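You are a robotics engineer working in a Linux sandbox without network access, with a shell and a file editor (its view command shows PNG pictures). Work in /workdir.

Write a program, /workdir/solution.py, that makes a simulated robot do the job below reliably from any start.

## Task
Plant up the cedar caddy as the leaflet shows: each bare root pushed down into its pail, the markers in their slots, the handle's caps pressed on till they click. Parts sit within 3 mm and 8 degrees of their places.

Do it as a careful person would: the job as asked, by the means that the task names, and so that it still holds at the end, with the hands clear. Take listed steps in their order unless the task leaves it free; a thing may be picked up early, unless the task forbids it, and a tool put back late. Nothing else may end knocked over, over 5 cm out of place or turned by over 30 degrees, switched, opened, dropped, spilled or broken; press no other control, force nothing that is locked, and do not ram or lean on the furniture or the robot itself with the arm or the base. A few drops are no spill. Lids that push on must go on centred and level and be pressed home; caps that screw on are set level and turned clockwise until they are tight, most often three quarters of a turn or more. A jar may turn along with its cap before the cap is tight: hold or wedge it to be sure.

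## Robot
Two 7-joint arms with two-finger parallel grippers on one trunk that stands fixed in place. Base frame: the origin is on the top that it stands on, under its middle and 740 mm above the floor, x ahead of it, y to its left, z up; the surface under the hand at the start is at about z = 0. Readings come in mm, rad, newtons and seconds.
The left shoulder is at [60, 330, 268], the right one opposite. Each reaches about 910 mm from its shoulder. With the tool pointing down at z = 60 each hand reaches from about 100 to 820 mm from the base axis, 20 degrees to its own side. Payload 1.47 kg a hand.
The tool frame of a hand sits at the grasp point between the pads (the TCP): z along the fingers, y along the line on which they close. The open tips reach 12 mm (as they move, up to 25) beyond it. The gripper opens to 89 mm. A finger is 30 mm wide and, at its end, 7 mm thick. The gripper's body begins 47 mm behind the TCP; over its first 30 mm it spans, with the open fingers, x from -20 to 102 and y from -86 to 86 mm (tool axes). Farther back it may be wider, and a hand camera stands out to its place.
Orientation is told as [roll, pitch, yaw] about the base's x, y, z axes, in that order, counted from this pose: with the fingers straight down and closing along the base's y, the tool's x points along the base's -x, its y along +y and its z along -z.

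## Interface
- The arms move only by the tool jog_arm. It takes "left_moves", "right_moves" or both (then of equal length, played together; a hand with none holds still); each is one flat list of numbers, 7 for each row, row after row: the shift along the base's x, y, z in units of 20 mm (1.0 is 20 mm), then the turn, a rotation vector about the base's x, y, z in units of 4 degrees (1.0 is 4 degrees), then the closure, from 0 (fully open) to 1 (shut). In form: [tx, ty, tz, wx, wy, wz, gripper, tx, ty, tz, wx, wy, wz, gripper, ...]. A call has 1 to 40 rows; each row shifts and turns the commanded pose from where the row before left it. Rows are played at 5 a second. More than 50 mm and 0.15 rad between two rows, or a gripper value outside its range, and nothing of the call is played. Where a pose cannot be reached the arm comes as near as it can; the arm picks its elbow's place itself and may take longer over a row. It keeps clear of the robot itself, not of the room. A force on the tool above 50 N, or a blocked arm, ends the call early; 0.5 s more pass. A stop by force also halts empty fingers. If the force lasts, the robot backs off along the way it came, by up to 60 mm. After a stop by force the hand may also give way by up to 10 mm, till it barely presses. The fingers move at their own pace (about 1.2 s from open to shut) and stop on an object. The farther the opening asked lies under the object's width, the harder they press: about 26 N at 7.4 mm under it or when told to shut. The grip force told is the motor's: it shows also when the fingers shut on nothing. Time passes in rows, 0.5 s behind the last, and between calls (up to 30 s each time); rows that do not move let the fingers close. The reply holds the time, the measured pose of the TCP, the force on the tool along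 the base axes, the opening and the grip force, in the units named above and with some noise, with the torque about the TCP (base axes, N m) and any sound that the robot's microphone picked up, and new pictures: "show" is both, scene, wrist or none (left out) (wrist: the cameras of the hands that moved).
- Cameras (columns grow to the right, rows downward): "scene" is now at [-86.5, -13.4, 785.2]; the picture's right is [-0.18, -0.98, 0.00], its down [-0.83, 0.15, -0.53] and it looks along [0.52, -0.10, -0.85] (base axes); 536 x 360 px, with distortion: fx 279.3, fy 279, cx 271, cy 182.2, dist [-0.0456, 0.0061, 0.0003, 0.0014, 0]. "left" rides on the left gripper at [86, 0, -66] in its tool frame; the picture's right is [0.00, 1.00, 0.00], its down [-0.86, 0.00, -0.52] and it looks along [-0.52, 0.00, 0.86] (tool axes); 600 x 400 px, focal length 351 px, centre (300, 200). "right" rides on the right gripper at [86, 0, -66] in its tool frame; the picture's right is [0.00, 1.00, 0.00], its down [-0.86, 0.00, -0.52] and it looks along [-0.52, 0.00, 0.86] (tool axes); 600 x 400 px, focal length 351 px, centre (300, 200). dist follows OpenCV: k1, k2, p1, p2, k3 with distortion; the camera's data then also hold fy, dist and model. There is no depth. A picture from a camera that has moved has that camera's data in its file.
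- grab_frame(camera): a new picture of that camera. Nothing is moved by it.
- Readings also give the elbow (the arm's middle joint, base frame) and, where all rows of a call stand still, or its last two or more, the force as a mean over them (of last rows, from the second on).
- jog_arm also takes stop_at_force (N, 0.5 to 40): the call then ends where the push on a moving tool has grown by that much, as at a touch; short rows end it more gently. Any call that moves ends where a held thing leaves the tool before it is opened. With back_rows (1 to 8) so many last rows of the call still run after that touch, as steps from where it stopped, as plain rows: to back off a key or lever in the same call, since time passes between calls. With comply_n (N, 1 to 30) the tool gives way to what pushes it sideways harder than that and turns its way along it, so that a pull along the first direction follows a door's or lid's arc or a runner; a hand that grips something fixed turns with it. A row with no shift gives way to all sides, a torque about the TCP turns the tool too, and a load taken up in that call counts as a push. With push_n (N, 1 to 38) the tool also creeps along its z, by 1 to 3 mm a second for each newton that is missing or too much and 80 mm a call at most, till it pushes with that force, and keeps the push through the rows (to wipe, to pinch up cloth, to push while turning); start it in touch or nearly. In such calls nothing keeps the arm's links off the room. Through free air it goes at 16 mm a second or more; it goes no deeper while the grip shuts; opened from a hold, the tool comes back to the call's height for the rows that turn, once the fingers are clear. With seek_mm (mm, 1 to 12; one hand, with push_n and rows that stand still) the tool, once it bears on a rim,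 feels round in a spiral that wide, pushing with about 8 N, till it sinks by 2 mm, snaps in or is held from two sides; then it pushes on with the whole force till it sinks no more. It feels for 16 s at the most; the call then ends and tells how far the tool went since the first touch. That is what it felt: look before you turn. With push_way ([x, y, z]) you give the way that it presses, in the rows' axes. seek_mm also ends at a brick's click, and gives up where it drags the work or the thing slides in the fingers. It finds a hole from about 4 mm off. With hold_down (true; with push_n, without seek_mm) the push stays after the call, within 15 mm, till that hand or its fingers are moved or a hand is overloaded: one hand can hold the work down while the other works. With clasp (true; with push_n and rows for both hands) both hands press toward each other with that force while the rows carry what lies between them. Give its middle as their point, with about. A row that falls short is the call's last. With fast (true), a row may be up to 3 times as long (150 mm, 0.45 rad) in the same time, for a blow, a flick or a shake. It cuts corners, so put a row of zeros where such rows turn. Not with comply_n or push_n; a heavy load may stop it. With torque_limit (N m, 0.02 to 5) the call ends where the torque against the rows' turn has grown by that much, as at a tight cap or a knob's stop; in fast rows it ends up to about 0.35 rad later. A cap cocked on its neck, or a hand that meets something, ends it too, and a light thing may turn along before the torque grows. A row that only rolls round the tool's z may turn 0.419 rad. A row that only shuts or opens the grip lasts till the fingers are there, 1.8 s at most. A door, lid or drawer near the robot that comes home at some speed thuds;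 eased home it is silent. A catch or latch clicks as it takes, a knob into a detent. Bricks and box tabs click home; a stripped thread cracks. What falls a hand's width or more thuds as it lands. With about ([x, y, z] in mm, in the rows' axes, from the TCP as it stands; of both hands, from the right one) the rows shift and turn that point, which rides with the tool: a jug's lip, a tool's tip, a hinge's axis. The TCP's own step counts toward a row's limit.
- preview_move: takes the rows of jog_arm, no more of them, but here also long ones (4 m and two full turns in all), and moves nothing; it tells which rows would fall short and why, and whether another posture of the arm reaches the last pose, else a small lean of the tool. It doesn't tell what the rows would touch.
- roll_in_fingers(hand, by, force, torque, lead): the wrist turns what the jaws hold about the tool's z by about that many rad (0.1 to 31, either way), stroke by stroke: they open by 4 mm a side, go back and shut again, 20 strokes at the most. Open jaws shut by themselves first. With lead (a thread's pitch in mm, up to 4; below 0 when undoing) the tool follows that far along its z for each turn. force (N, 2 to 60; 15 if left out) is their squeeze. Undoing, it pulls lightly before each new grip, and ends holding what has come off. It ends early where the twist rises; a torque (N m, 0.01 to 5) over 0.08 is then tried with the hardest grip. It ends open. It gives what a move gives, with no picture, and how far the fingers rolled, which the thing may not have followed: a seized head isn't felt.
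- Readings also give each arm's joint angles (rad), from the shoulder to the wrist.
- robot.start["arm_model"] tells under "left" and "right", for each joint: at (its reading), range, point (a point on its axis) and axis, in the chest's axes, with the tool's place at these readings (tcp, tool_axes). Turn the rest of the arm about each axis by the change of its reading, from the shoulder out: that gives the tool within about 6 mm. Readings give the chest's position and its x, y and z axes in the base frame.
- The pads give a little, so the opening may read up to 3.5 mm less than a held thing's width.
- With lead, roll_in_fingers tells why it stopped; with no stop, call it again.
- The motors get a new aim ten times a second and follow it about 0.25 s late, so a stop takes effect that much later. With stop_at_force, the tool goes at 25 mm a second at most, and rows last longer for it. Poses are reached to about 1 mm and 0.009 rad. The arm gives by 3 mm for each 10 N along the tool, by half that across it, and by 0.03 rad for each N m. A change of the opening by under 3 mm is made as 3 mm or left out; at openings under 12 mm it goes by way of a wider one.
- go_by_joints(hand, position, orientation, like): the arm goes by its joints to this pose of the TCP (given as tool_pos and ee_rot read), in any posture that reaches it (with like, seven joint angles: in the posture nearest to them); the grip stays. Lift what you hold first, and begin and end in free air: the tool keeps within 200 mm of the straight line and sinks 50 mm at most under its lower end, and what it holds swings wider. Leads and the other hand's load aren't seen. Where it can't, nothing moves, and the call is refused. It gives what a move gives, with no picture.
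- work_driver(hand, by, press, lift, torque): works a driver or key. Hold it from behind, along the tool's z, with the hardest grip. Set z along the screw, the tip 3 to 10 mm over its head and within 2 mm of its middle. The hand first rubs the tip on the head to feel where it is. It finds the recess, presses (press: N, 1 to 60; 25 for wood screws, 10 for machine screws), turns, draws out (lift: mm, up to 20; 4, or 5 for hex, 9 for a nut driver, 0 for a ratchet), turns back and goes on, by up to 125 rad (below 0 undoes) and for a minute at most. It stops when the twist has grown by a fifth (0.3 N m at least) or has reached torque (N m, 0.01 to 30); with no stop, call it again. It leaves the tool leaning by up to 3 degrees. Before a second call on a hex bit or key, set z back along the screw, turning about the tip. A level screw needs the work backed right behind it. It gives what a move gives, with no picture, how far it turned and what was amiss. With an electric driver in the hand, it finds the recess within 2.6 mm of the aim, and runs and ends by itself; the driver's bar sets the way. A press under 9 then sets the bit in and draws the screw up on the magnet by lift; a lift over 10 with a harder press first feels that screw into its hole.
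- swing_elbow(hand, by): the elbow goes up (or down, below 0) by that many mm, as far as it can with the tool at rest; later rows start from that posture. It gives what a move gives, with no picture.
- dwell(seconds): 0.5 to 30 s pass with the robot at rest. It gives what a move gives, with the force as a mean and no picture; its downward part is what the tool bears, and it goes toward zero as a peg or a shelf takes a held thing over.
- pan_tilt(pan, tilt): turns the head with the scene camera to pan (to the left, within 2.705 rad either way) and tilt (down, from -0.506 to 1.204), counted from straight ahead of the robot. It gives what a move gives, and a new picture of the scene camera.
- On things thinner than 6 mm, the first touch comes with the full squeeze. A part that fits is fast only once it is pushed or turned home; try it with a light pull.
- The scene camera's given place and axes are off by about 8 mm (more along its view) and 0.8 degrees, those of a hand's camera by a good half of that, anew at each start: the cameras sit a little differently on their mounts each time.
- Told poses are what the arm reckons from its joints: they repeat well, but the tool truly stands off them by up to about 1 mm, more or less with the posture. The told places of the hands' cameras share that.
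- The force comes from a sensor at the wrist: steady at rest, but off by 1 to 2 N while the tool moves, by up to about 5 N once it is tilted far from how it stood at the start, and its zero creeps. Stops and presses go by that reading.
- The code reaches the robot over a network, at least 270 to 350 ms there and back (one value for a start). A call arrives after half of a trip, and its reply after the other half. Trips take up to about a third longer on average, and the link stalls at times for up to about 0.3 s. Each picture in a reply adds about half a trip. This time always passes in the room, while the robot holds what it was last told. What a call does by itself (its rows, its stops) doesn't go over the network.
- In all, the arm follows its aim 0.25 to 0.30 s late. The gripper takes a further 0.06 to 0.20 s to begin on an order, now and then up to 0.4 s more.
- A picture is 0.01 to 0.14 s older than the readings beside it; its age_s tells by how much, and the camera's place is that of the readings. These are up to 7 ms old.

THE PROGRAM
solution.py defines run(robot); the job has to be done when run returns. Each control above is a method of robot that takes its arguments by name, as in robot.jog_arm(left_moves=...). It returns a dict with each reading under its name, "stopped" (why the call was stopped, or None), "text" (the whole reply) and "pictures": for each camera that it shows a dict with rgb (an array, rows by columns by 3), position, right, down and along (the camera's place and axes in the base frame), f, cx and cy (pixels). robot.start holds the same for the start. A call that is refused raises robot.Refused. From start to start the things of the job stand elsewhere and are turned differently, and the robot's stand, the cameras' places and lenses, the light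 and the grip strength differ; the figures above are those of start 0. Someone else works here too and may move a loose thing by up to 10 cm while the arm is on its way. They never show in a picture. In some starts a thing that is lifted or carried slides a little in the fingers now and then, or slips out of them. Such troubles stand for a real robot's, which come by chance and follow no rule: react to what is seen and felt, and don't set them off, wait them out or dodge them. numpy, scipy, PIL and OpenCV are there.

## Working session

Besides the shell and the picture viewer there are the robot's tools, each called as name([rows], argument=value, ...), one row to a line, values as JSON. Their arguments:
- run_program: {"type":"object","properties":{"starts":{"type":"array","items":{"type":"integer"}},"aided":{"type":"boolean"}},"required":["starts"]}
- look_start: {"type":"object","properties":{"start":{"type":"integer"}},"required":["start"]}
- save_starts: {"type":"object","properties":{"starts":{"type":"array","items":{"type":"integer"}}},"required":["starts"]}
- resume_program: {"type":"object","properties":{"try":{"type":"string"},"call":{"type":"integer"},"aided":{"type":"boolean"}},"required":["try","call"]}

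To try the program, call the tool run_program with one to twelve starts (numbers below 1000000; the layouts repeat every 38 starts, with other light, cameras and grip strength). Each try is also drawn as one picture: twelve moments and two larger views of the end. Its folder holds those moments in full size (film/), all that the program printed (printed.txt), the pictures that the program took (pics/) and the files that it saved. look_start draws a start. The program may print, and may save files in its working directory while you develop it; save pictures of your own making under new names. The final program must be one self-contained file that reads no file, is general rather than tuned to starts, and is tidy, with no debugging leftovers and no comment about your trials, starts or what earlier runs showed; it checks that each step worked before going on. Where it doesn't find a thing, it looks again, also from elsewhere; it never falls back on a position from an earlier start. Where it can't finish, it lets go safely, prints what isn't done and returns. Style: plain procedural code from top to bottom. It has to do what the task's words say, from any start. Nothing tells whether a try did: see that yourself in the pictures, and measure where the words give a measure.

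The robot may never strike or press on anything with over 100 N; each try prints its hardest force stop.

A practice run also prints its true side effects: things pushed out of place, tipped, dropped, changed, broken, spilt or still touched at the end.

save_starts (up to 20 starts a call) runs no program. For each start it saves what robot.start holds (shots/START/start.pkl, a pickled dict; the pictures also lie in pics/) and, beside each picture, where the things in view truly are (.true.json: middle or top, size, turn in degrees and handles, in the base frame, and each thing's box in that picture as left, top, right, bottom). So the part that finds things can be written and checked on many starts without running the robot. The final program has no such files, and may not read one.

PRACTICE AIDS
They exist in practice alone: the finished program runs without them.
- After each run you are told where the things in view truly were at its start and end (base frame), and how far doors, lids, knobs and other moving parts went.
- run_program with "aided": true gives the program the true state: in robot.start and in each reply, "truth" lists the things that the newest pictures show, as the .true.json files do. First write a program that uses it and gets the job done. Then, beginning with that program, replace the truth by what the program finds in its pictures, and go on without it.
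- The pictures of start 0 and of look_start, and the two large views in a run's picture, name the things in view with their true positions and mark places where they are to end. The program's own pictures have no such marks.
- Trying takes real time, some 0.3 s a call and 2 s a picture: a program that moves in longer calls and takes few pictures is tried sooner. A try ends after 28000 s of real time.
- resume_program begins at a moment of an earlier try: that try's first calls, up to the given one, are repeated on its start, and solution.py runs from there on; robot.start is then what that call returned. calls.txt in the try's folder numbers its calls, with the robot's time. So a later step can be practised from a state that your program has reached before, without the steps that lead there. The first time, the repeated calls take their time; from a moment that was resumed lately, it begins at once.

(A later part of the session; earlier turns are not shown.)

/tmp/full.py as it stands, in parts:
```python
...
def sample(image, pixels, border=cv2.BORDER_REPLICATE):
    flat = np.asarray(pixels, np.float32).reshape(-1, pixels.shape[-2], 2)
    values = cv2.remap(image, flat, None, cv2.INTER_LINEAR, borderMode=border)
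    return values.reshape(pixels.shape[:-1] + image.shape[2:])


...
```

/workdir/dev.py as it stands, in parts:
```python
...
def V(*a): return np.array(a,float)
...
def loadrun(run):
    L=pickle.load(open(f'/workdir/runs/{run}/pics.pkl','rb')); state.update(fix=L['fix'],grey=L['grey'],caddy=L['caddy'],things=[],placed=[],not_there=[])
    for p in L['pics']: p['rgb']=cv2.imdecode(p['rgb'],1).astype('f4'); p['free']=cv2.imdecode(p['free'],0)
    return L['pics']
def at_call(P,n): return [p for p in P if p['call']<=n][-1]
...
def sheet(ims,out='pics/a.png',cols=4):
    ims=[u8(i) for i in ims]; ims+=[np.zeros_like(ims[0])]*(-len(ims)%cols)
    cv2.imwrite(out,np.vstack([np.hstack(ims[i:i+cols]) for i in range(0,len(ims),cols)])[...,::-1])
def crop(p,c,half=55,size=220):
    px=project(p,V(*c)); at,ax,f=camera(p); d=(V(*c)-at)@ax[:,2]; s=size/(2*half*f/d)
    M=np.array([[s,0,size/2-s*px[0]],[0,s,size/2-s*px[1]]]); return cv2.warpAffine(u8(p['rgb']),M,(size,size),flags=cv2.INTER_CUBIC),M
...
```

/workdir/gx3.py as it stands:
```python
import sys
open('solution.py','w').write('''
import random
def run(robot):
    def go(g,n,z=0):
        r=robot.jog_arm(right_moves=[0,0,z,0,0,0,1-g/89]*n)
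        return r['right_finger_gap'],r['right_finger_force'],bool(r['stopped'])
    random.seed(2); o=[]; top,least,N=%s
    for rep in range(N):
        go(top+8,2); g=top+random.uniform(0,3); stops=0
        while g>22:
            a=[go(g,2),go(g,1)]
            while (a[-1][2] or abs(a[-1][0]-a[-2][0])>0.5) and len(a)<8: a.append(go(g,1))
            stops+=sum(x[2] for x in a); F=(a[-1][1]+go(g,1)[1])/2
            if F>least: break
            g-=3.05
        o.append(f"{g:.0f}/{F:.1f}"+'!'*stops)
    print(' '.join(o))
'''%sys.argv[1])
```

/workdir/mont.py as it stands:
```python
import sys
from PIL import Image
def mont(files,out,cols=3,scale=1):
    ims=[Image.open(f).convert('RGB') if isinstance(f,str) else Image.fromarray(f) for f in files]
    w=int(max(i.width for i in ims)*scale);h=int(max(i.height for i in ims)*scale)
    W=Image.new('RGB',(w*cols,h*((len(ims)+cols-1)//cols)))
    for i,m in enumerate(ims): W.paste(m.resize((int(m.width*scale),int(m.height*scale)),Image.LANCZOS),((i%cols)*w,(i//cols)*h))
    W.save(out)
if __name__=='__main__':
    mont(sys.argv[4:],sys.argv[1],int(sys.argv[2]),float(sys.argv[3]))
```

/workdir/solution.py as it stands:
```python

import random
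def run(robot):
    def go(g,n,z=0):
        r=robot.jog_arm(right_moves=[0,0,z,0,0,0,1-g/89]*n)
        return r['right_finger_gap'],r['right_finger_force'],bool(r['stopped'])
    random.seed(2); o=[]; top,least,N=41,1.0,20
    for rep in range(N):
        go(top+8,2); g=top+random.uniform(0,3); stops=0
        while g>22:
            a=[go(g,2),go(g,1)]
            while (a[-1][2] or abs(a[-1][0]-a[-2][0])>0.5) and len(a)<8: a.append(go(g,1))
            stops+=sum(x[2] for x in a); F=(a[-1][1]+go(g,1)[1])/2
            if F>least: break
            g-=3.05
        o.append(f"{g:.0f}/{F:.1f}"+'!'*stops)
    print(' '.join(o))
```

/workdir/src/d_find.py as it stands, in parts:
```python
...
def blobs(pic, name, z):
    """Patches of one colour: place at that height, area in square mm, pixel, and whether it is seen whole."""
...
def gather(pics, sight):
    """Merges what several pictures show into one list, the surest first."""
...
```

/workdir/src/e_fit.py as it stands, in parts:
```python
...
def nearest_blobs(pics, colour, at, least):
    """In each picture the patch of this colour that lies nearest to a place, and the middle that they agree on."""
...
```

resume_program(try="runs/024_start8", call=176)

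```text
start 8: the program ran to its end; ended at 1186 s after 617 calls; force stops 0; side effects: pc plant0 broken; pc plant0 is still touched; picture: runs/034_start8/film.png
truly, at the start (base frame, mm): small green pail middle [529.0, 73.0, 33.0], turned 15.0 degrees; green marker middle [475.0, 85.0, 40.0], turned -90.0 degrees; small yellow pail middle [300.0, 30.0, 33.0], turned -90.0 degrees; yellow marker middle [475.0, -55.0, 40.0], turned -90.0 degrees; small white pail middle [390.0, 30.0, 33.0], turned -90.0 degrees; white marker middle [475.0, 155.0, 40.0], turned -90.0 degrees; small blue pail middle [343.0, 225.0, 30.0], turned -142.0 degrees; blue marker middle [475.0, 15.0, 40.0], turned -90.0 degrees; handle bar middle [178.0, -43.0, 7.0], turned -86.0 degrees; bare-root pale rosette middle [418.0, -414.0, 38.0], turned -90.0 degrees; bare-root blue rosette middle [486.0, -461.0, 31.0], turned 159.0 degrees; bare-root red rosette middle [469.0, -557.0, 17.0], turned -42.0 degrees; wooden cap middle [92.0, -245.0, 11.0], turned -76.0 degrees; wooden cap middle [275.0, -240.0, 19.0], turned -149.0 degrees; caddy leaflet middle [636.0, -190.0, 134.0], turned -90.0 degrees; cedar caddy middle [365.0, -190.0, 84.0], turned -90.0 degrees
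truly, at the end (base frame, mm): small green pail middle [375.0, -88.0, 41.0], turned 103.0 degrees; green marker middle [475.0, 85.0, 40.0], turned -90.0 degrees; small yellow pail middle [374.0, -156.0, 41.0], turned -81.0 degrees; yellow marker middle [475.0, -55.0, 40.0], turned -90.0 degrees; small white pail middle [376.0, -223.0, 41.0], turned 159.0 degrees; white marker middle [475.0, 155.0, 40.0], turned -90.0 degrees; small blue pail middle [376.0, -291.0, 41.0], turned 95.0 degrees; blue marker middle [475.0, 15.0, 40.0], turned -90.0 degrees; handle bar middle [178.0, -43.0, 7.0], turned -86.0 degrees; bare-root pale rosette middle [419.0, -414.0, 38.0], turned -84.0 degrees; bare-root blue rosette middle [486.0, -461.0, 31.0], turned 159.0 degrees; bare-root red rosette middle [469.0, -557.0, 17.0], turned -42.0 degrees; bare-root pink rosette middle [319.0, -583.0, 31.0], turned -135.0 degrees; wooden cap middle [92.0, -245.0, 11.0], turned -76.0 degrees; wooden cap middle [275.0, -240.0, 19.0], turned -149.0 degrees; planting board middle [365.0, -190.0, 18.0], turned -90.0 degrees
29/1.6!! 29/2.5! 26/2.3!!!!! 26/4.2 28/1.1 25/2.0!! 25/3.1! 24/2.9!!!! 25/2.3! 25/2.0! 25/2.9!! 23/2.0!!! 24/2.2 24/1.6 22/0.7 23/3.0!!!! 23/2.5! 21/1.0! 24/1.4 24/1.6! 23/1.9! 23/2.5! 24/1.2 24/1.4 21/0.7!! 22/2.3!!! 21/1.0 21/0.7! 24/2.8! 23/2.1! 24/2.0 23/3.0! 24/1.4 23/1.8 22/0.2! 23/1.6!
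```

```bash
cd /workdir && python gx3.py "41,1.0,20"
```

```text
(no output)
```

resume_program(try="runs/024_start8", call=255)

```text
start 8: the program ran to its end; ended at 999 s after 363 calls; force stops 0; side effects: pc plant1 broken; picture: runs/035_start8/film.png
truly, at the start (base frame, mm): small green pail middle [529.0, 73.0, 33.0], turned 15.0 degrees; green marker middle [475.0, 85.0, 40.0], turned -90.0 degrees; small yellow pail middle [300.0, 30.0, 33.0], turned -90.0 degrees; yellow marker middle [475.0, -55.0, 40.0], turned -90.0 degrees; small white pail middle [390.0, 30.0, 33.0], turned -90.0 degrees; white marker middle [475.0, 155.0, 40.0], turned -90.0 degrees; small blue pail middle [343.0, 225.0, 30.0], turned -142.0 degrees; blue marker middle [475.0, 15.0, 40.0], turned -90.0 degrees; handle bar middle [178.0, -43.0, 7.0], turned -86.0 degrees; bare-root pale rosette middle [418.0, -414.0, 38.0], turned -90.0 degrees; bare-root blue rosette middle [486.0, -461.0, 31.0], turned 159.0 degrees; bare-root red rosette middle [469.0, -557.0, 17.0], turned -42.0 degrees; wooden cap middle [92.0, -245.0, 11.0], turned -76.0 degrees; wooden cap middle [275.0, -240.0, 19.0], turned -149.0 degrees; caddy leaflet middle [636.0, -190.0, 134.0], turned -90.0 degrees; cedar caddy middle [365.0, -190.0, 84.0], turned -90.0 degrees
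truly, at the end (base frame, mm): small green pail middle [375.0, -88.0, 41.0], turned 103.0 degrees; green marker middle [475.0, 85.0, 40.0], turned -90.0 degrees; small yellow pail middle [374.0, -156.0, 41.0], turned -81.0 degrees; yellow marker middle [475.0, -55.0, 40.0], turned -90.0 degrees; small white pail middle [376.0, -223.0, 41.0], turned 159.0 degrees; white marker middle [475.0, 155.0, 40.0], turned -90.0 degrees; small blue pail middle [376.0, -291.0, 41.0], turned 95.0 degrees; blue marker middle [475.0, 15.0, 40.0], turned -90.0 degrees; handle bar middle [178.0, -43.0, 7.0], turned -86.0 degrees; bare-root pale rosette middle [375.0, -90.0, 62.0], turned 5.0 degrees; bare-root blue rosette middle [504.0, -450.0, 18.0], turned 147.0 degrees; bare-root red rosette middle [469.0, -557.0, 17.0], turned -42.0 degrees; wooden cap middle [92.0, -245.0, 11.0], turned -76.0 degrees; wooden cap middle [275.0, -240.0, 19.0], turned -149.0 degrees; planting board middle [365.0, -190.0, 18.0], turned -90.0 degrees; cedar caddy middle [365.0, -190.0, 84.0], turned -90.0 degrees
38/2.0! 38/2.4 38/1.1! 35/3.6! 34/1.4! 31/2.7!! 31/2.2! 33/1.4 31/3.8! 21/0.0 21/0.1 20/0.2 21/0.2 21/0.1 22/0.1 20/0.1 19/0.0 21/0.1 21/0.1 20/0.1
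```

```bash
cd /workdir && cat > gx4.py <<'E'
import sys
open('solution.py','w').write('''
import numpy as np
def run(robot):
    def go(gs,z=0):
        r=robot.jog_arm(right_moves=[v for g in gs for v in [0,0,z,0,0,0,1-g/89]])
        return r['right_finger_gap'],r['right_finger_force'],bool(r['stopped']),r['time']
    top,low,ns=%s; o=[]
    t=go([70,70])[3]
    for k in range(4):
        a=go(np.linspace(70-1.5*k,70-1.5*k-1.5,6)[1:]); o.append(f"free {a[0]}")
    for n in ns:
        t=go([top]*2)[3]; a=go(np.linspace(top,low,n+1)[1:]); b=go([low]*3); c=go([low]*3)
        o.append(f"n{n} {a[3]-t:.0f}s "+' '.join(f"{x[0]}/{x[1]}"+'!'*x[2] for x in (a,b,c)))
    print('\\n'.join(o))
'''%sys.argv[1])
E
python gx4.py "38,28,[40]*6+[10]*6"
```

```text
(no output)
```

resume_program(try="runs/024_start8", call=176)

```text
start 8: the program ran to its end; ended at 538 s after 53 calls; force stops 0; side effects: pc plant0 broken; pc plant0 is still touched; picture: runs/036_start8/film.png
truly, at the start (base frame, mm): small green pail middle [529.0, 73.0, 33.0], turned 15.0 degrees; green marker middle [475.0, 85.0, 40.0], turned -90.0 degrees; small yellow pail middle [300.0, 30.0, 33.0], turned -90.0 degrees; yellow marker middle [475.0, -55.0, 40.0], turned -90.0 degrees; small white pail middle [390.0, 30.0, 33.0], turned -90.0 degrees; white marker middle [475.0, 155.0, 40.0], turned -90.0 degrees; small blue pail middle [343.0, 225.0, 30.0], turned -142.0 degrees; blue marker middle [475.0, 15.0, 40.0], turned -90.0 degrees; handle bar middle [178.0, -43.0, 7.0], turned -86.0 degrees; bare-root pale rosette middle [418.0, -414.0, 38.0], turned -90.0 degrees; bare-root blue rosette middle [486.0, -461.0, 31.0], turned 159.0 degrees; bare-root red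 rosette middle [469.0, -557.0, 17.0], turned -42.0 degrees; wooden cap middle [92.0, -245.0, 11.0], turned -76.0 degrees; wooden cap middle [275.0, -240.0, 19.0], turned -149.0 degrees; caddy leaflet middle [636.0, -190.0, 134.0], turned -90.0 degrees; cedar caddy middle [365.0, -190.0, 84.0], turned -90.0 degrees
truly, at the end (base frame, mm): small green pail middle [375.0, -88.0, 41.0], turned 103.0 degrees; green marker middle [475.0, 85.0, 40.0], turned -90.0 degrees; small yellow pail middle [374.0, -156.0, 41.0], turned -81.0 degrees; yellow marker middle [475.0, -55.0, 40.0], turned -90.0 degrees; small white pail middle [376.0, -223.0, 41.0], turned 159.0 degrees; white marker middle [475.0, 155.0, 40.0], turned -90.0 degrees; small blue pail middle [376.0, -291.0, 41.0], turned 95.0 degrees; blue marker middle [475.0, 15.0, 40.0], turned -90.0 degrees; handle bar middle [178.0, -43.0, 7.0], turned -86.0 degrees; bare-root pale rosette middle [418.0, -415.0, 38.0], turned -84.0 degrees; bare-root blue rosette middle [486.0, -461.0, 31.0], turned 159.0 degrees; bare-root red rosette middle [469.0, -557.0, 17.0], turned -42.0 degrees; bare-root pink rosette middle [319.0, -583.0, 31.0], turned -135.0 degrees; wooden cap middle [92.0, -245.0, 11.0], turned -76.0 degrees; wooden cap middle [275.0, -240.0, 19.0], turned -149.0 degrees; planting board middle [365.0, -190.0, 18.0], turned -90.0 degrees
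free 70.0
free 66.8
free 66.8
free 64.0
n40 10s 29.7/3.1 29.7/2.8 29.7/2.6
n40 10s 30.8/0.9! 28.7/1.6 28.7/1.8
n40 9s 31.5/1.3! 28.0/2.7 28.0/2.0
n40 9s 29.0/1.1 29.0/0.4 29.0/1.0
n40 9s 29.7/4.8! 28.7/1.5 28.7/1.5
n40 9s 29.0/1.5 29.0/0.9 29.0/0.9
n10 3s 28.7/1.1 28.7/1.7 28.7/2.3
n10 3s 27.6/11.1 31.1/1.1! 28.0/3.0
n10 3s 28.0/2.3 28.0/2.2 28.0/2.5
n10 3s 28.3/1.8 28.7/1.2 28.7/2.1
n10 4s 29.0/0.0 29.0/2.5! 28.7/0.4!
n10 3s 28.0/2.6 28.0/1.5 28.0/2.1
```

```bash
cd /workdir && cat > gx5.py <<'E'
import sys
open('solution.py','w').write('''
import numpy as np,random,collections
def run(robot):
    def go(gs,z=0):
        r=robot.jog_arm(right_moves=[v for i,g in enumerate(gs) for v in [0,0,z*(-1)**i,0,0,0,1-g/89]])
        return r['right_finger_gap'],r['right_finger_force'],bool(r['stopped']),r['time']
    w,variants,reps,seed=%s; random.seed(seed); res=collections.defaultdict(list); ws=[]; T={}
    for rep in range(reps):
        for v in random.sample(variants,len(variants)):
            step,F,z=v; low=w-F/0.8; n=int(np.ceil((w+5-low)/step)); gs=low+step*np.arange(n,-1,-1) if step<30 else [w+random.uniform(5,14),low]
            t=go([gs[0]]*2)[3]; a=[go(list(gs[1:])+[low]*2,z)]; T[v]=round(a[0][3]-t,1)
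            if not a[0][2]: a.append(go([low]*2))
            bad=any(x[2] for x in a) or abs(a[0][0]-a[-1][0])>0.8 or abs(a[0][1]-a[-1][1])>2.5
            res[v].append('!' if bad else f"{a[-1][1]:.0f}")
            if not bad: w+=0.6*((a[0][1]+a[1][1])/2-F)/0.8
        ws.append(round(w,1))
    go([w+9]*2)
    for k in sorted(res): print(k,T[k],' '.join(res[k]))
    print(ws)
'''%sys.argv[1])
E
python gx5.py "33,[(s,5.5,z) for s in (3.1,6.2,9,99) for z in (0,0.01)],7,1"
```

```text
(no output)
```

resume_program(try="runs/024_start8", call=176)

```text
start 8: the program ran to its end; ended at 679 s after 140 calls; force stops 0; side effects: pc plant0 broken; picture: runs/037_start8/film.png
truly, at the start (base frame, mm): small green pail middle [529.0, 73.0, 33.0], turned 15.0 degrees; green marker middle [475.0, 85.0, 40.0], turned -90.0 degrees; small yellow pail middle [300.0, 30.0, 33.0], turned -90.0 degrees; yellow marker middle [475.0, -55.0, 40.0], turned -90.0 degrees; small white pail middle [390.0, 30.0, 33.0], turned -90.0 degrees; white marker middle [475.0, 155.0, 40.0], turned -90.0 degrees; small blue pail middle [343.0, 225.0, 30.0], turned -142.0 degrees; blue marker middle [475.0, 15.0, 40.0], turned -90.0 degrees; handle bar middle [178.0, -43.0, 7.0], turned -86.0 degrees; bare-root pale rosette middle [418.0, -414.0, 38.0], turned -90.0 degrees; bare-root blue rosette middle [486.0, -461.0, 31.0], turned 159.0 degrees; bare-root red rosette middle [469.0, -557.0, 17.0], turned -42.0 degrees; wooden cap middle [92.0, -245.0, 11.0], turned -76.0 degrees; wooden cap middle [275.0, -240.0, 19.0], turned -149.0 degrees; caddy leaflet middle [636.0, -190.0, 134.0], turned -90.0 degrees; cedar caddy middle [365.0, -190.0, 84.0], turned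 -90.0 degrees
truly, at the end (base frame, mm): small green pail middle [375.0, -88.0, 41.0], turned 103.0 degrees; green marker middle [475.0, 85.0, 40.0], turned -90.0 degrees; small yellow pail middle [374.0, -156.0, 41.0], turned -81.0 degrees; yellow marker middle [475.0, -55.0, 40.0], turned -90.0 degrees; small white pail middle [376.0, -223.0, 41.0], turned 159.0 degrees; white marker middle [475.0, 155.0, 40.0], turned -90.0 degrees; small blue pail middle [376.0, -291.0, 41.0], turned 95.0 degrees; blue marker middle [475.0, 15.0, 40.0], turned -90.0 degrees; handle bar middle [178.0, -43.0, 7.0], turned -86.0 degrees; bare-root pale rosette middle [419.0, -414.0, 38.0], turned -84.0 degrees; bare-root blue rosette middle [486.0, -461.0, 31.0], turned 159.0 degrees; bare-root red rosette middle [469.0, -557.0, 17.0], turned -42.0 degrees; bare-root pink rosette middle [319.0, -583.0, 31.0], turned -135.0 degrees; wooden cap middle [92.0, -245.0, 11.0], turned -76.0 degrees; wooden cap middle [275.0, -240.0, 19.0], turned -149.0 degrees; planting board middle [365.0, -190.0, 18.0], turned -90.0 degrees
(3.1, 5.5, 0) 2.3 4 ! ! ! ! 6 6
(3.1, 5.5, 0.01) 3.0 ! 5 ! 4 ! 5 !
(6.2, 5.5, 0) 2.6 5 ! ! 6 5 6 !
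(6.2, 5.5, 0.01) 2.7 4 ! ! ! ! 6 5
(9, 5.5, 0) 2.2 7 ! ! ! ! ! 4
(9, 5.5, 0.01) 2.7 ! ! 2 ! ! 4 5
(99, 5.5, 0) 2.7 3 ! ! 5 ! ! !
(99, 5.5, 0.01) 2.7 4 ! ! ! ! 6 7
[30.0, 29.6, 27.2, 25.7, 25.2, 23.8, 23.1]
```

```bash
cd /workdir && cat > solution.py <<'E'
def run(robot):
    def show(r): print(r['time'],r['right_tool_pos'],r['right_ee_rot'],r['right_finger_gap'],r['right_finger_force'],r['stopped'],[l for l in r['text'].split('\n') if not l.startswith(('left_','right_','chest','head','time','right j'))])
    show(robot.start)
    show(robot.roll_in_fingers(hand='right',by=-0.1,force=4,lead=-0.5))
    show(robot.dwell(seconds=1))
    show(robot.roll_in_fingers(hand='right',by=-3.0,force=4,lead=-0.5))
    show(robot.dwell(seconds=1))
E
```

```text
(no output)
```

resume_program(try="runs/024_start8", call=176)

```text
start 8: the program ran to its end; ended at 472 s after 4 calls; force stops 0; side effects: pc plant0 broken; picture: runs/038_start8/film.png
truly, at the start (base frame, mm): small green pail middle [529.0, 73.0, 33.0], turned 15.0 degrees; green marker middle [475.0, 85.0, 40.0], turned -90.0 degrees; small yellow pail middle [300.0, 30.0, 33.0], turned -90.0 degrees; yellow marker middle [475.0, -55.0, 40.0], turned -90.0 degrees; small white pail middle [390.0, 30.0, 33.0], turned -90.0 degrees; white marker middle [475.0, 155.0, 40.0], turned -90.0 degrees; small blue pail middle [343.0, 225.0, 30.0], turned -142.0 degrees; blue marker middle [475.0, 15.0, 40.0], turned -90.0 degrees; handle bar middle [178.0, -43.0, 7.0], turned -86.0 degrees; bare-root pale rosette middle [418.0, -414.0, 38.0], turned -90.0 degrees; bare-root blue rosette middle [486.0, -461.0, 31.0], turned 159.0 degrees; bare-root red rosette middle [469.0, -557.0, 17.0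], turned -42.0 degrees; wooden cap middle [92.0, -245.0, 11.0], turned -76.0 degrees; wooden cap middle [275.0, -240.0, 19.0], turned -149.0 degrees; caddy leaflet middle [636.0, -190.0, 134.0], turned -90.0 degrees; cedar caddy middle [365.0, -190.0, 84.0], turned -90.0 degrees
truly, at the end (base frame, mm): small green pail middle [411.0, -97.0, 47.0], turned 89.0 degrees; green marker middle [475.0, 85.0, 40.0], turned -90.0 degrees; small yellow pail middle [402.0, -164.0, 47.0], turned -91.0 degrees; yellow marker middle [475.0, -55.0, 40.0], turned -90.0 degrees; small white pail middle [391.0, -232.0, 46.0], turned 149.0 degrees; white marker middle [475.0, 155.0, 40.0], turned -90.0 degrees; small blue pail middle [380.0, -299.0, 46.0], turned 89.0 degrees; blue marker middle [475.0, 15.0, 40.0], turned -90.0 degrees; handle bar middle [178.0, -43.0, 7.0], turned -86.0 degrees; bare-root pale rosette middle [425.0, -415.0, 38.0], turned 41.0 degrees; bare-root blue rosette middle [486.0, -461.0, 31.0], turned 159.0 degrees; bare-root red rosette middle [469.0, -557.0, 17.0], turned -42.0 degrees; bare-root pink rosette middle [319.0, -583.0, 31.0], turned -135.0 degrees; wooden cap middle [92.0, -245.0, 11.0], turned -76.0 degrees; wooden cap middle [275.0, -240.0, 19.0], turned -149.0 degrees; cedar caddy middle [383.0, -197.0, 88.0], turned -99.0 degrees
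396.7 [421.9, -413.7, 67.9] [-0.002, 0.002, 2.972] 48.6 0.0 None []
402.4 [422.0, -413.7, 68.5] [-0.002, 0.002, 3.068] 21.3 0.1 None ['fingers rolled: -0.105', 'strokes: 1']
404.2 [422.0, -413.7, 68.5] [-0.002, 0.002, 3.068] 21.3 0.0 None []
469.7 [438.4, -399.4, 92.0] [-0.021, 0.0, -2.248] 0.0 22.4 the grip shut on nothing ['fingers rolled: -2.705', 'strokes: 4', 'stopped: the grip shut on nothing']
471.6 [438.3, -399.3, 92.0] [-0.021, 0.0, -2.246] 0.0 22.4 None []
```

```bash
cd /workdir && cat > gx6.py <<'E'
import sys
open('solution.py','w').write('''
import numpy as np
def run(robot):
    def go(g,dz,n=1,dy=0,still=2):
        r=robot.jog_arm(right_moves=[0,dy/20/n,dz/20/n,0,0,0,1-g/89]*n+[0,0,0,0,0,0,1-g/89]*still)
        return r
    wide,gs,dy=%s
    for g in gs:
        go(wide,22,4); r=go(g,0,1,dy); dy=0; z0=r['right_ft_force'][2]; o=[]
        go(g,-6,3)
        for k in range(8):
            r=go(g,-2,4); o.append(f"{r['right_tool_pos'][2]:.0f}:{r['right_finger_gap']:.0f}/{r['right_finger_force']:.1f}/{r['right_ft_force'][2]-z0:.1f}"+'!'*bool(r['stopped']))
        print(g,' '.join(o))
        if g!=gs[-1]: go(wide,0)
    r=go(g,40,10); print(r['right_finger_gap'],r['right_finger_force'])
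'''%sys.argv[1])
E
python gx6.py "48,[30,29,28],0"
```

```text
(no output)
```

resume_program(try="runs/024_start8", call=176)

```text
start 8: the program ran to its end; ended at 476 s after 36 calls; force stops 0; side effects: pc plant0 broken; picture: runs/039_start8/film.png
truly, at the start (base frame, mm): small green pail middle [529.0, 73.0, 33.0], turned 15.0 degrees; green marker middle [475.0, 85.0, 40.0], turned -90.0 degrees; small yellow pail middle [300.0, 30.0, 33.0], turned -90.0 degrees; yellow marker middle [475.0, -55.0, 40.0], turned -90.0 degrees; small white pail middle [390.0, 30.0, 33.0], turned -90.0 degrees; white marker middle [475.0, 155.0, 40.0], turned -90.0 degrees; small blue pail middle [343.0, 225.0, 30.0], turned -142.0 degrees; blue marker middle [475.0, 15.0, 40.0], turned -90.0 degrees; handle bar middle [178.0, -43.0, 7.0], turned -86.0 degrees; bare-root pale rosette middle [418.0, -414.0, 38.0], turned -90.0 degrees; bare-root blue rosette middle [486.0, -461.0, 31.0], turned 159.0 degrees; bare-root red rosette middle [469.0, -557.0, 17.0], turned -42.0 degrees; wooden cap middle [92.0, -245.0, 11.0], turned -76.0 degrees; wooden cap middle [275.0, -240.0, 19.0], turned -149.0 degrees; caddy leaflet middle [636.0, -190.0, 134.0], turned -90.0 degrees; cedar caddy middle [365.0, -190.0, 84.0], turned -90.0 degrees
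truly, at the end (base frame, mm): small green pail middle [375.0, -88.0, 41.0], turned 103.0 degrees; green marker middle [475.0, 85.0, 40.0], turned -90.0 degrees; small yellow pail middle [375.0, -156.0, 41.0], turned -81.0 degrees; yellow marker middle [475.0, -55.0, 40.0], turned -90.0 degrees; small white pail middle [376.0, -224.0, 41.0], turned 159.0 degrees; white marker middle [475.0, 155.0, 40.0], turned -90.0 degrees; small blue pail middle [376.0, -291.0, 41.0], turned 95.0 degrees; blue marker middle [475.0, 15.0, 40.0], turned -90.0 degrees; handle bar middle [178.0, -43.0, 7.0], turned -86.0 degrees; bare-root pale rosette middle [418.0, -415.0, 37.0], turned -97.0 degrees; bare-root blue rosette middle [486.0, -461.0, 31.0], turned 159.0 degrees; bare-root red rosette middle [469.0, -557.0, 17.0], turned -42.0 degrees; bare-root pink rosette middle [319.0, -583.0, 31.0], turned -135.0 degrees; wooden cap middle [92.0, -245.0, 11.0], turned -76.0 degrees; wooden cap middle [275.0, -240.0, 19.0], turned -149.0 degrees; planting board middle [365.0, -190.0, 18.0], turned -90.0 degrees
30 83:30/0.0/0.0 81:30/0.1/1.4 80:30/0.0/3.6 79:30/0.5/4.9 78:30/0.0/7.2 74:30/2.3/5.4 74:30/2.2/9.5 74:31/3.0/13.7
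29 83:29/0.1/0.2 81:29/0.0/2.1 80:29/0.4/3.2 79:29/0.1/5.6 78:29/0.1/7.2 78:29/1.0/9.6 77:30/1.0/12.4 76:29/1.0/13.7
28 83:28/0.1/0.5 81:28/0.1/0.3 79:28/0.1/1.9 78:28/0.4/4.0 78:28/0.6/6.7 76:29/0.8/10.1 76:29/1.0/12.5 75:29/0.9/13.5
28.3 0.0
```

```bash
cd /workdir && cat > gx7.py <<'E'
import sys
open('solution.py','w').write('''
import numpy as np,random
def run(robot):
    def go(gs,z=0):
        r=robot.jog_arm(right_moves=[v for i,g in enumerate(gs) for v in [0,0,z,0,0,0,1-g/89]])
        return r['right_finger_gap'],r['right_finger_force'],bool(r['stopped']),r['time']
    top,least,N,lift=%s; random.seed(3)
    for rep in range(N):
        go([top+8]*2); g=top+random.uniform(0,1.5); o=[]
        while g>22:
            go([g+4.5]*2); a=[go([g]*3)]
            while len(a)<3 or (any(x[2] for x in a[-3:]) and len(a)<9): a.append(go([g]))
            F=np.mean([x[1] for x in a[-3:]]); n=sum(x[2] for x in a)
            if F>0.35 or n: o.append(f"{g:.1f}/{F:.1f}"+'!'*n)
            if F>least: break
            g-=np.clip((least+0.4-F)/0.8,0.6,1.6)
        if lift:
            a=go([g]*5,0.2); b=go([g]*20); c=go([g]*5,-0.2); o.append(f"up {a[1]} {b[1]}"+'!'*(a[2]+b[2]))
        top=g+3.5; print(' '.join(o))
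'''%sys.argv[1])
E
python gx7.py "36,1.3,16,0"
```

```text
(no output)
```

resume_program(try="runs/024_start8", call=176)

```text
start 8: the program ran to its end; ended at 821 s after 309 calls; force stops 0; side effects: pc plant0 broken; pc plant0 is still touched; picture: runs/040_start8/film.png
truly, at the start (base frame, mm): small green pail middle [529.0, 73.0, 33.0], turned 15.0 degrees; green marker middle [475.0, 85.0, 40.0], turned -90.0 degrees; small yellow pail middle [300.0, 30.0, 33.0], turned -90.0 degrees; yellow marker middle [475.0, -55.0, 40.0], turned -90.0 degrees; small white pail middle [390.0, 30.0, 33.0], turned -90.0 degrees; white marker middle [475.0, 155.0, 40.0], turned -90.0 degrees; small blue pail middle [343.0, 225.0, 30.0], turned -142.0 degrees; blue marker middle [475.0, 15.0, 40.0], turned -90.0 degrees; handle bar middle [178.0, -43.0, 7.0], turned -86.0 degrees; bare-root pale rosette middle [418.0, -414.0, 38.0], turned -90.0 degrees; bare-root blue rosette middle [486.0, -461.0, 31.0], turned 159.0 degrees; bare-root red rosette middle [469.0, -557.0, 17.0], turned -42.0 degrees; wooden cap middle [92.0, -245.0, 11.0], turned -76.0 degrees; wooden cap middle [275.0, -240.0, 19.0], turned -149.0 degrees; caddy leaflet middle [636.0, -190.0, 134.0], turned -90.0 degrees; cedar caddy middle [365.0, -190.0, 84.0], turned -90.0 degrees
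truly, at the end (base frame, mm): small green pail middle [375.0, -88.0, 41.0], turned 103.0 degrees; green marker middle [475.0, 85.0, 40.0], turned -90.0 degrees; small yellow pail middle [374.0, -156.0, 41.0], turned -81.0 degrees; yellow marker middle [475.0, -55.0, 40.0], turned -90.0 degrees; small white pail middle [376.0, -223.0, 41.0], turned 159.0 degrees; white marker middle [475.0, 155.0, 40.0], turned -90.0 degrees; small blue pail middle [376.0, -291.0, 41.0], turned 95.0 degrees; blue marker middle [475.0, 15.0, 40.0], turned -90.0 degrees; handle bar middle [178.0, -43.0, 7.0], turned -86.0 degrees; bare-root pale rosette middle [418.0, -414.0, 38.0], turned -84.0 degrees; bare-root blue rosette middle [486.0, -461.0, 31.0], turned 159.0 degrees; bare-root red rosette middle [469.0, -557.0, 17.0], turned -42.0 degrees; bare-root pink rosette middle [319.0, -583.0, 31.0], turned -135.0 degrees; wooden cap middle [92.0, -245.0, 11.0], turned -76.0 degrees; wooden cap middle [275.0, -240.0, 19.0], turned -149.0 degrees; planting board middle [365.0, -190.0, 18.0], turned -90.0 degrees
33.2/1.0 32.3/1.7
33.4/0.6 32.1/1.4
32.9/0.8 31.8/0.8 30.7/0.8! 29.6/1.3 29.0/1.0!! 28.2/2.0
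31.0/0.5 29.5/1.7
30.7/0.5 29.2/1.4
31.2/0.5 29.7/1.1 28.9/1.0 28.0/2.7
29.9/0.8 28.7/0.7! 27.5/2.3
29.1/1.9
29.8/0.8 28.7/0.9! 27.7/2.5!
29.9/0.7 28.7/0.7!! 27.4/1.6!
29.2/0.7 28.0/2.1!
30.6/0.5 29.1/0.6! 27.7/1.9
29.3/0.8 28.2/1.8
29.2/0.7 28.0/1.0!! 27.1/2.6!!
28.4/1.7
28.9/0.9 27.9/1.2 27.3/1.7!!
```

```bash
cd /workdir && python gx7.py "43,1.3,8,1"
```

```text
(no output)
```

resume_program(try="runs/024_start8", call=255)

```text
start 8: the program ran to its end; ended at 812 s after 174 calls; force stops 0; side effects: pc plant1 is still touched; picture: runs/041_start8/film.png
truly, at the start (base frame, mm): small green pail middle [529.0, 73.0, 33.0], turned 15.0 degrees; green marker middle [475.0, 85.0, 40.0], turned -90.0 degrees; small yellow pail middle [300.0, 30.0, 33.0], turned -90.0 degrees; yellow marker middle [475.0, -55.0, 40.0], turned -90.0 degrees; small white pail middle [390.0, 30.0, 33.0], turned -90.0 degrees; white marker middle [475.0, 155.0, 40.0], turned -90.0 degrees; small blue pail middle [343.0, 225.0, 30.0], turned -142.0 degrees; blue marker middle [475.0, 15.0, 40.0], turned -90.0 degrees; handle bar middle [178.0, -43.0, 7.0], turned -86.0 degrees; bare-root pale rosette middle [418.0, -414.0, 38.0], turned -90.0 degrees; bare-root blue rosette middle [486.0, -461.0, 31.0], turned 159.0 degrees; bare-root red rosette middle [469.0, -557.0, 17.0], turned -42.0 degrees; wooden cap middle [92.0, -245.0, 11.0], turned -76.0 degrees; wooden cap middle [275.0, -240.0, 19.0], turned -149.0 degrees; caddy leaflet middle [636.0, -190.0, 134.0], turned -90.0 degrees; cedar caddy middle [365.0, -190.0, 84.0], turned -90.0 degrees
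truly, at the end (base frame, mm): small green pail middle [375.0, -88.0, 41.0], turned 103.0 degrees; green marker middle [475.0, 85.0, 40.0], turned -90.0 degrees; small yellow pail middle [374.0, -156.0, 41.0], turned -81.0 degrees; yellow marker middle [475.0, -55.0, 40.0], turned -90.0 degrees; small white pail middle [376.0, -223.0, 41.0], turned 159.0 degrees; white marker middle [475.0, 155.0, 40.0], turned -90.0 degrees; small blue pail middle [376.0, -291.0, 41.0], turned 95.0 degrees; blue marker middle [475.0, 15.0, 40.0], turned -90.0 degrees; handle bar middle [178.0, -43.0, 7.0], turned -86.0 degrees; bare-root pale rosette middle [375.0, -90.0, 62.0], turned 5.0 degrees; bare-root blue rosette middle [484.0, -459.0, 31.0], turned 170.0 degrees; bare-root red rosette middle [469.0, -557.0, 17.0], turned -42.0 degrees; wooden cap middle [92.0, -245.0, 11.0], turned -76.0 degrees; wooden cap middle [275.0, -240.0, 19.0], turned -149.0 degrees; planting board middle [365.0, -190.0, 18.0], turned -90.0 degrees; cedar caddy middle [365.0, -190.0, 84.0], turned -90.0 degrees
38.6/1.5 up 1.1 1.4
39.7/0.4! 38.1/2.4 up 2.3 2.4
38.9/1.6 up 1.4 1.7
38.5/1.1 37.8/1.2 37.2/1.6! up 2.0 1.0
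36.9/0.8 35.7/1.4 up 1.4 1.4
37.7/0.6 36.4/1.1 35.7/1.3 35.1/2.2 up 2.1 1.8
37.0/0.8 35.8/1.3 up 1.5 1.4
37.4/0.4 35.8/0.7 34.6/2.0 up 2.0 1.9
```

```bash
cd /workdir
cat > t_x.py <<'E'
from dev import *
import dev
P=loadrun('024_start8')
ims=[at_call(P,n)['rgb'][110:340,185:415] for n in (424,444,449,454)]
Q=[p for p in P if 431<p['call']<=443]
ims+=[p['rgb'][70:300,185:415] for p in Q]
P=loadrun('024_start35')
pics=[p for p in P if 253<p['call']<=259][-3:]
ims+=[crop(p,(266,-529,13),60,230)[0] for p in pics]
sheet([cv2.resize(i,None,fx=1.4,fy=1.4) for i in ims])
dev.DEBUG=lambda *a:print(*a)
for p in pics: print(p['call'],[(b['at'],round(b['area'])) for b in blobs(p,'pale',35.) if b['area']>100])
print([(t['colour'],t['at'],t['weight']) for t in gather(pics,sight_rosettes)])
print(nearest_blobs(pics,'pale',V(276.8,-518,35),200)[1])
E
python t_x.py
```

```text
255 [(array([ 273.97, -516.87,   35.  ]), 360)]
257 [(array([ 275.95, -525.13,   35.  ]), 405)]
259 [(array([ 268.72, -535.25,   35.  ]), 515)]
[('pale', array([ 271.81, -528.81,   35.  ]), np.float64(1.7171435948991784)), ('blue', array([ 394.57, -458.5 ,   35.  ]), np.float64(0.48704220074629484))]
[ 266.89 -526.38   12.51]
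```

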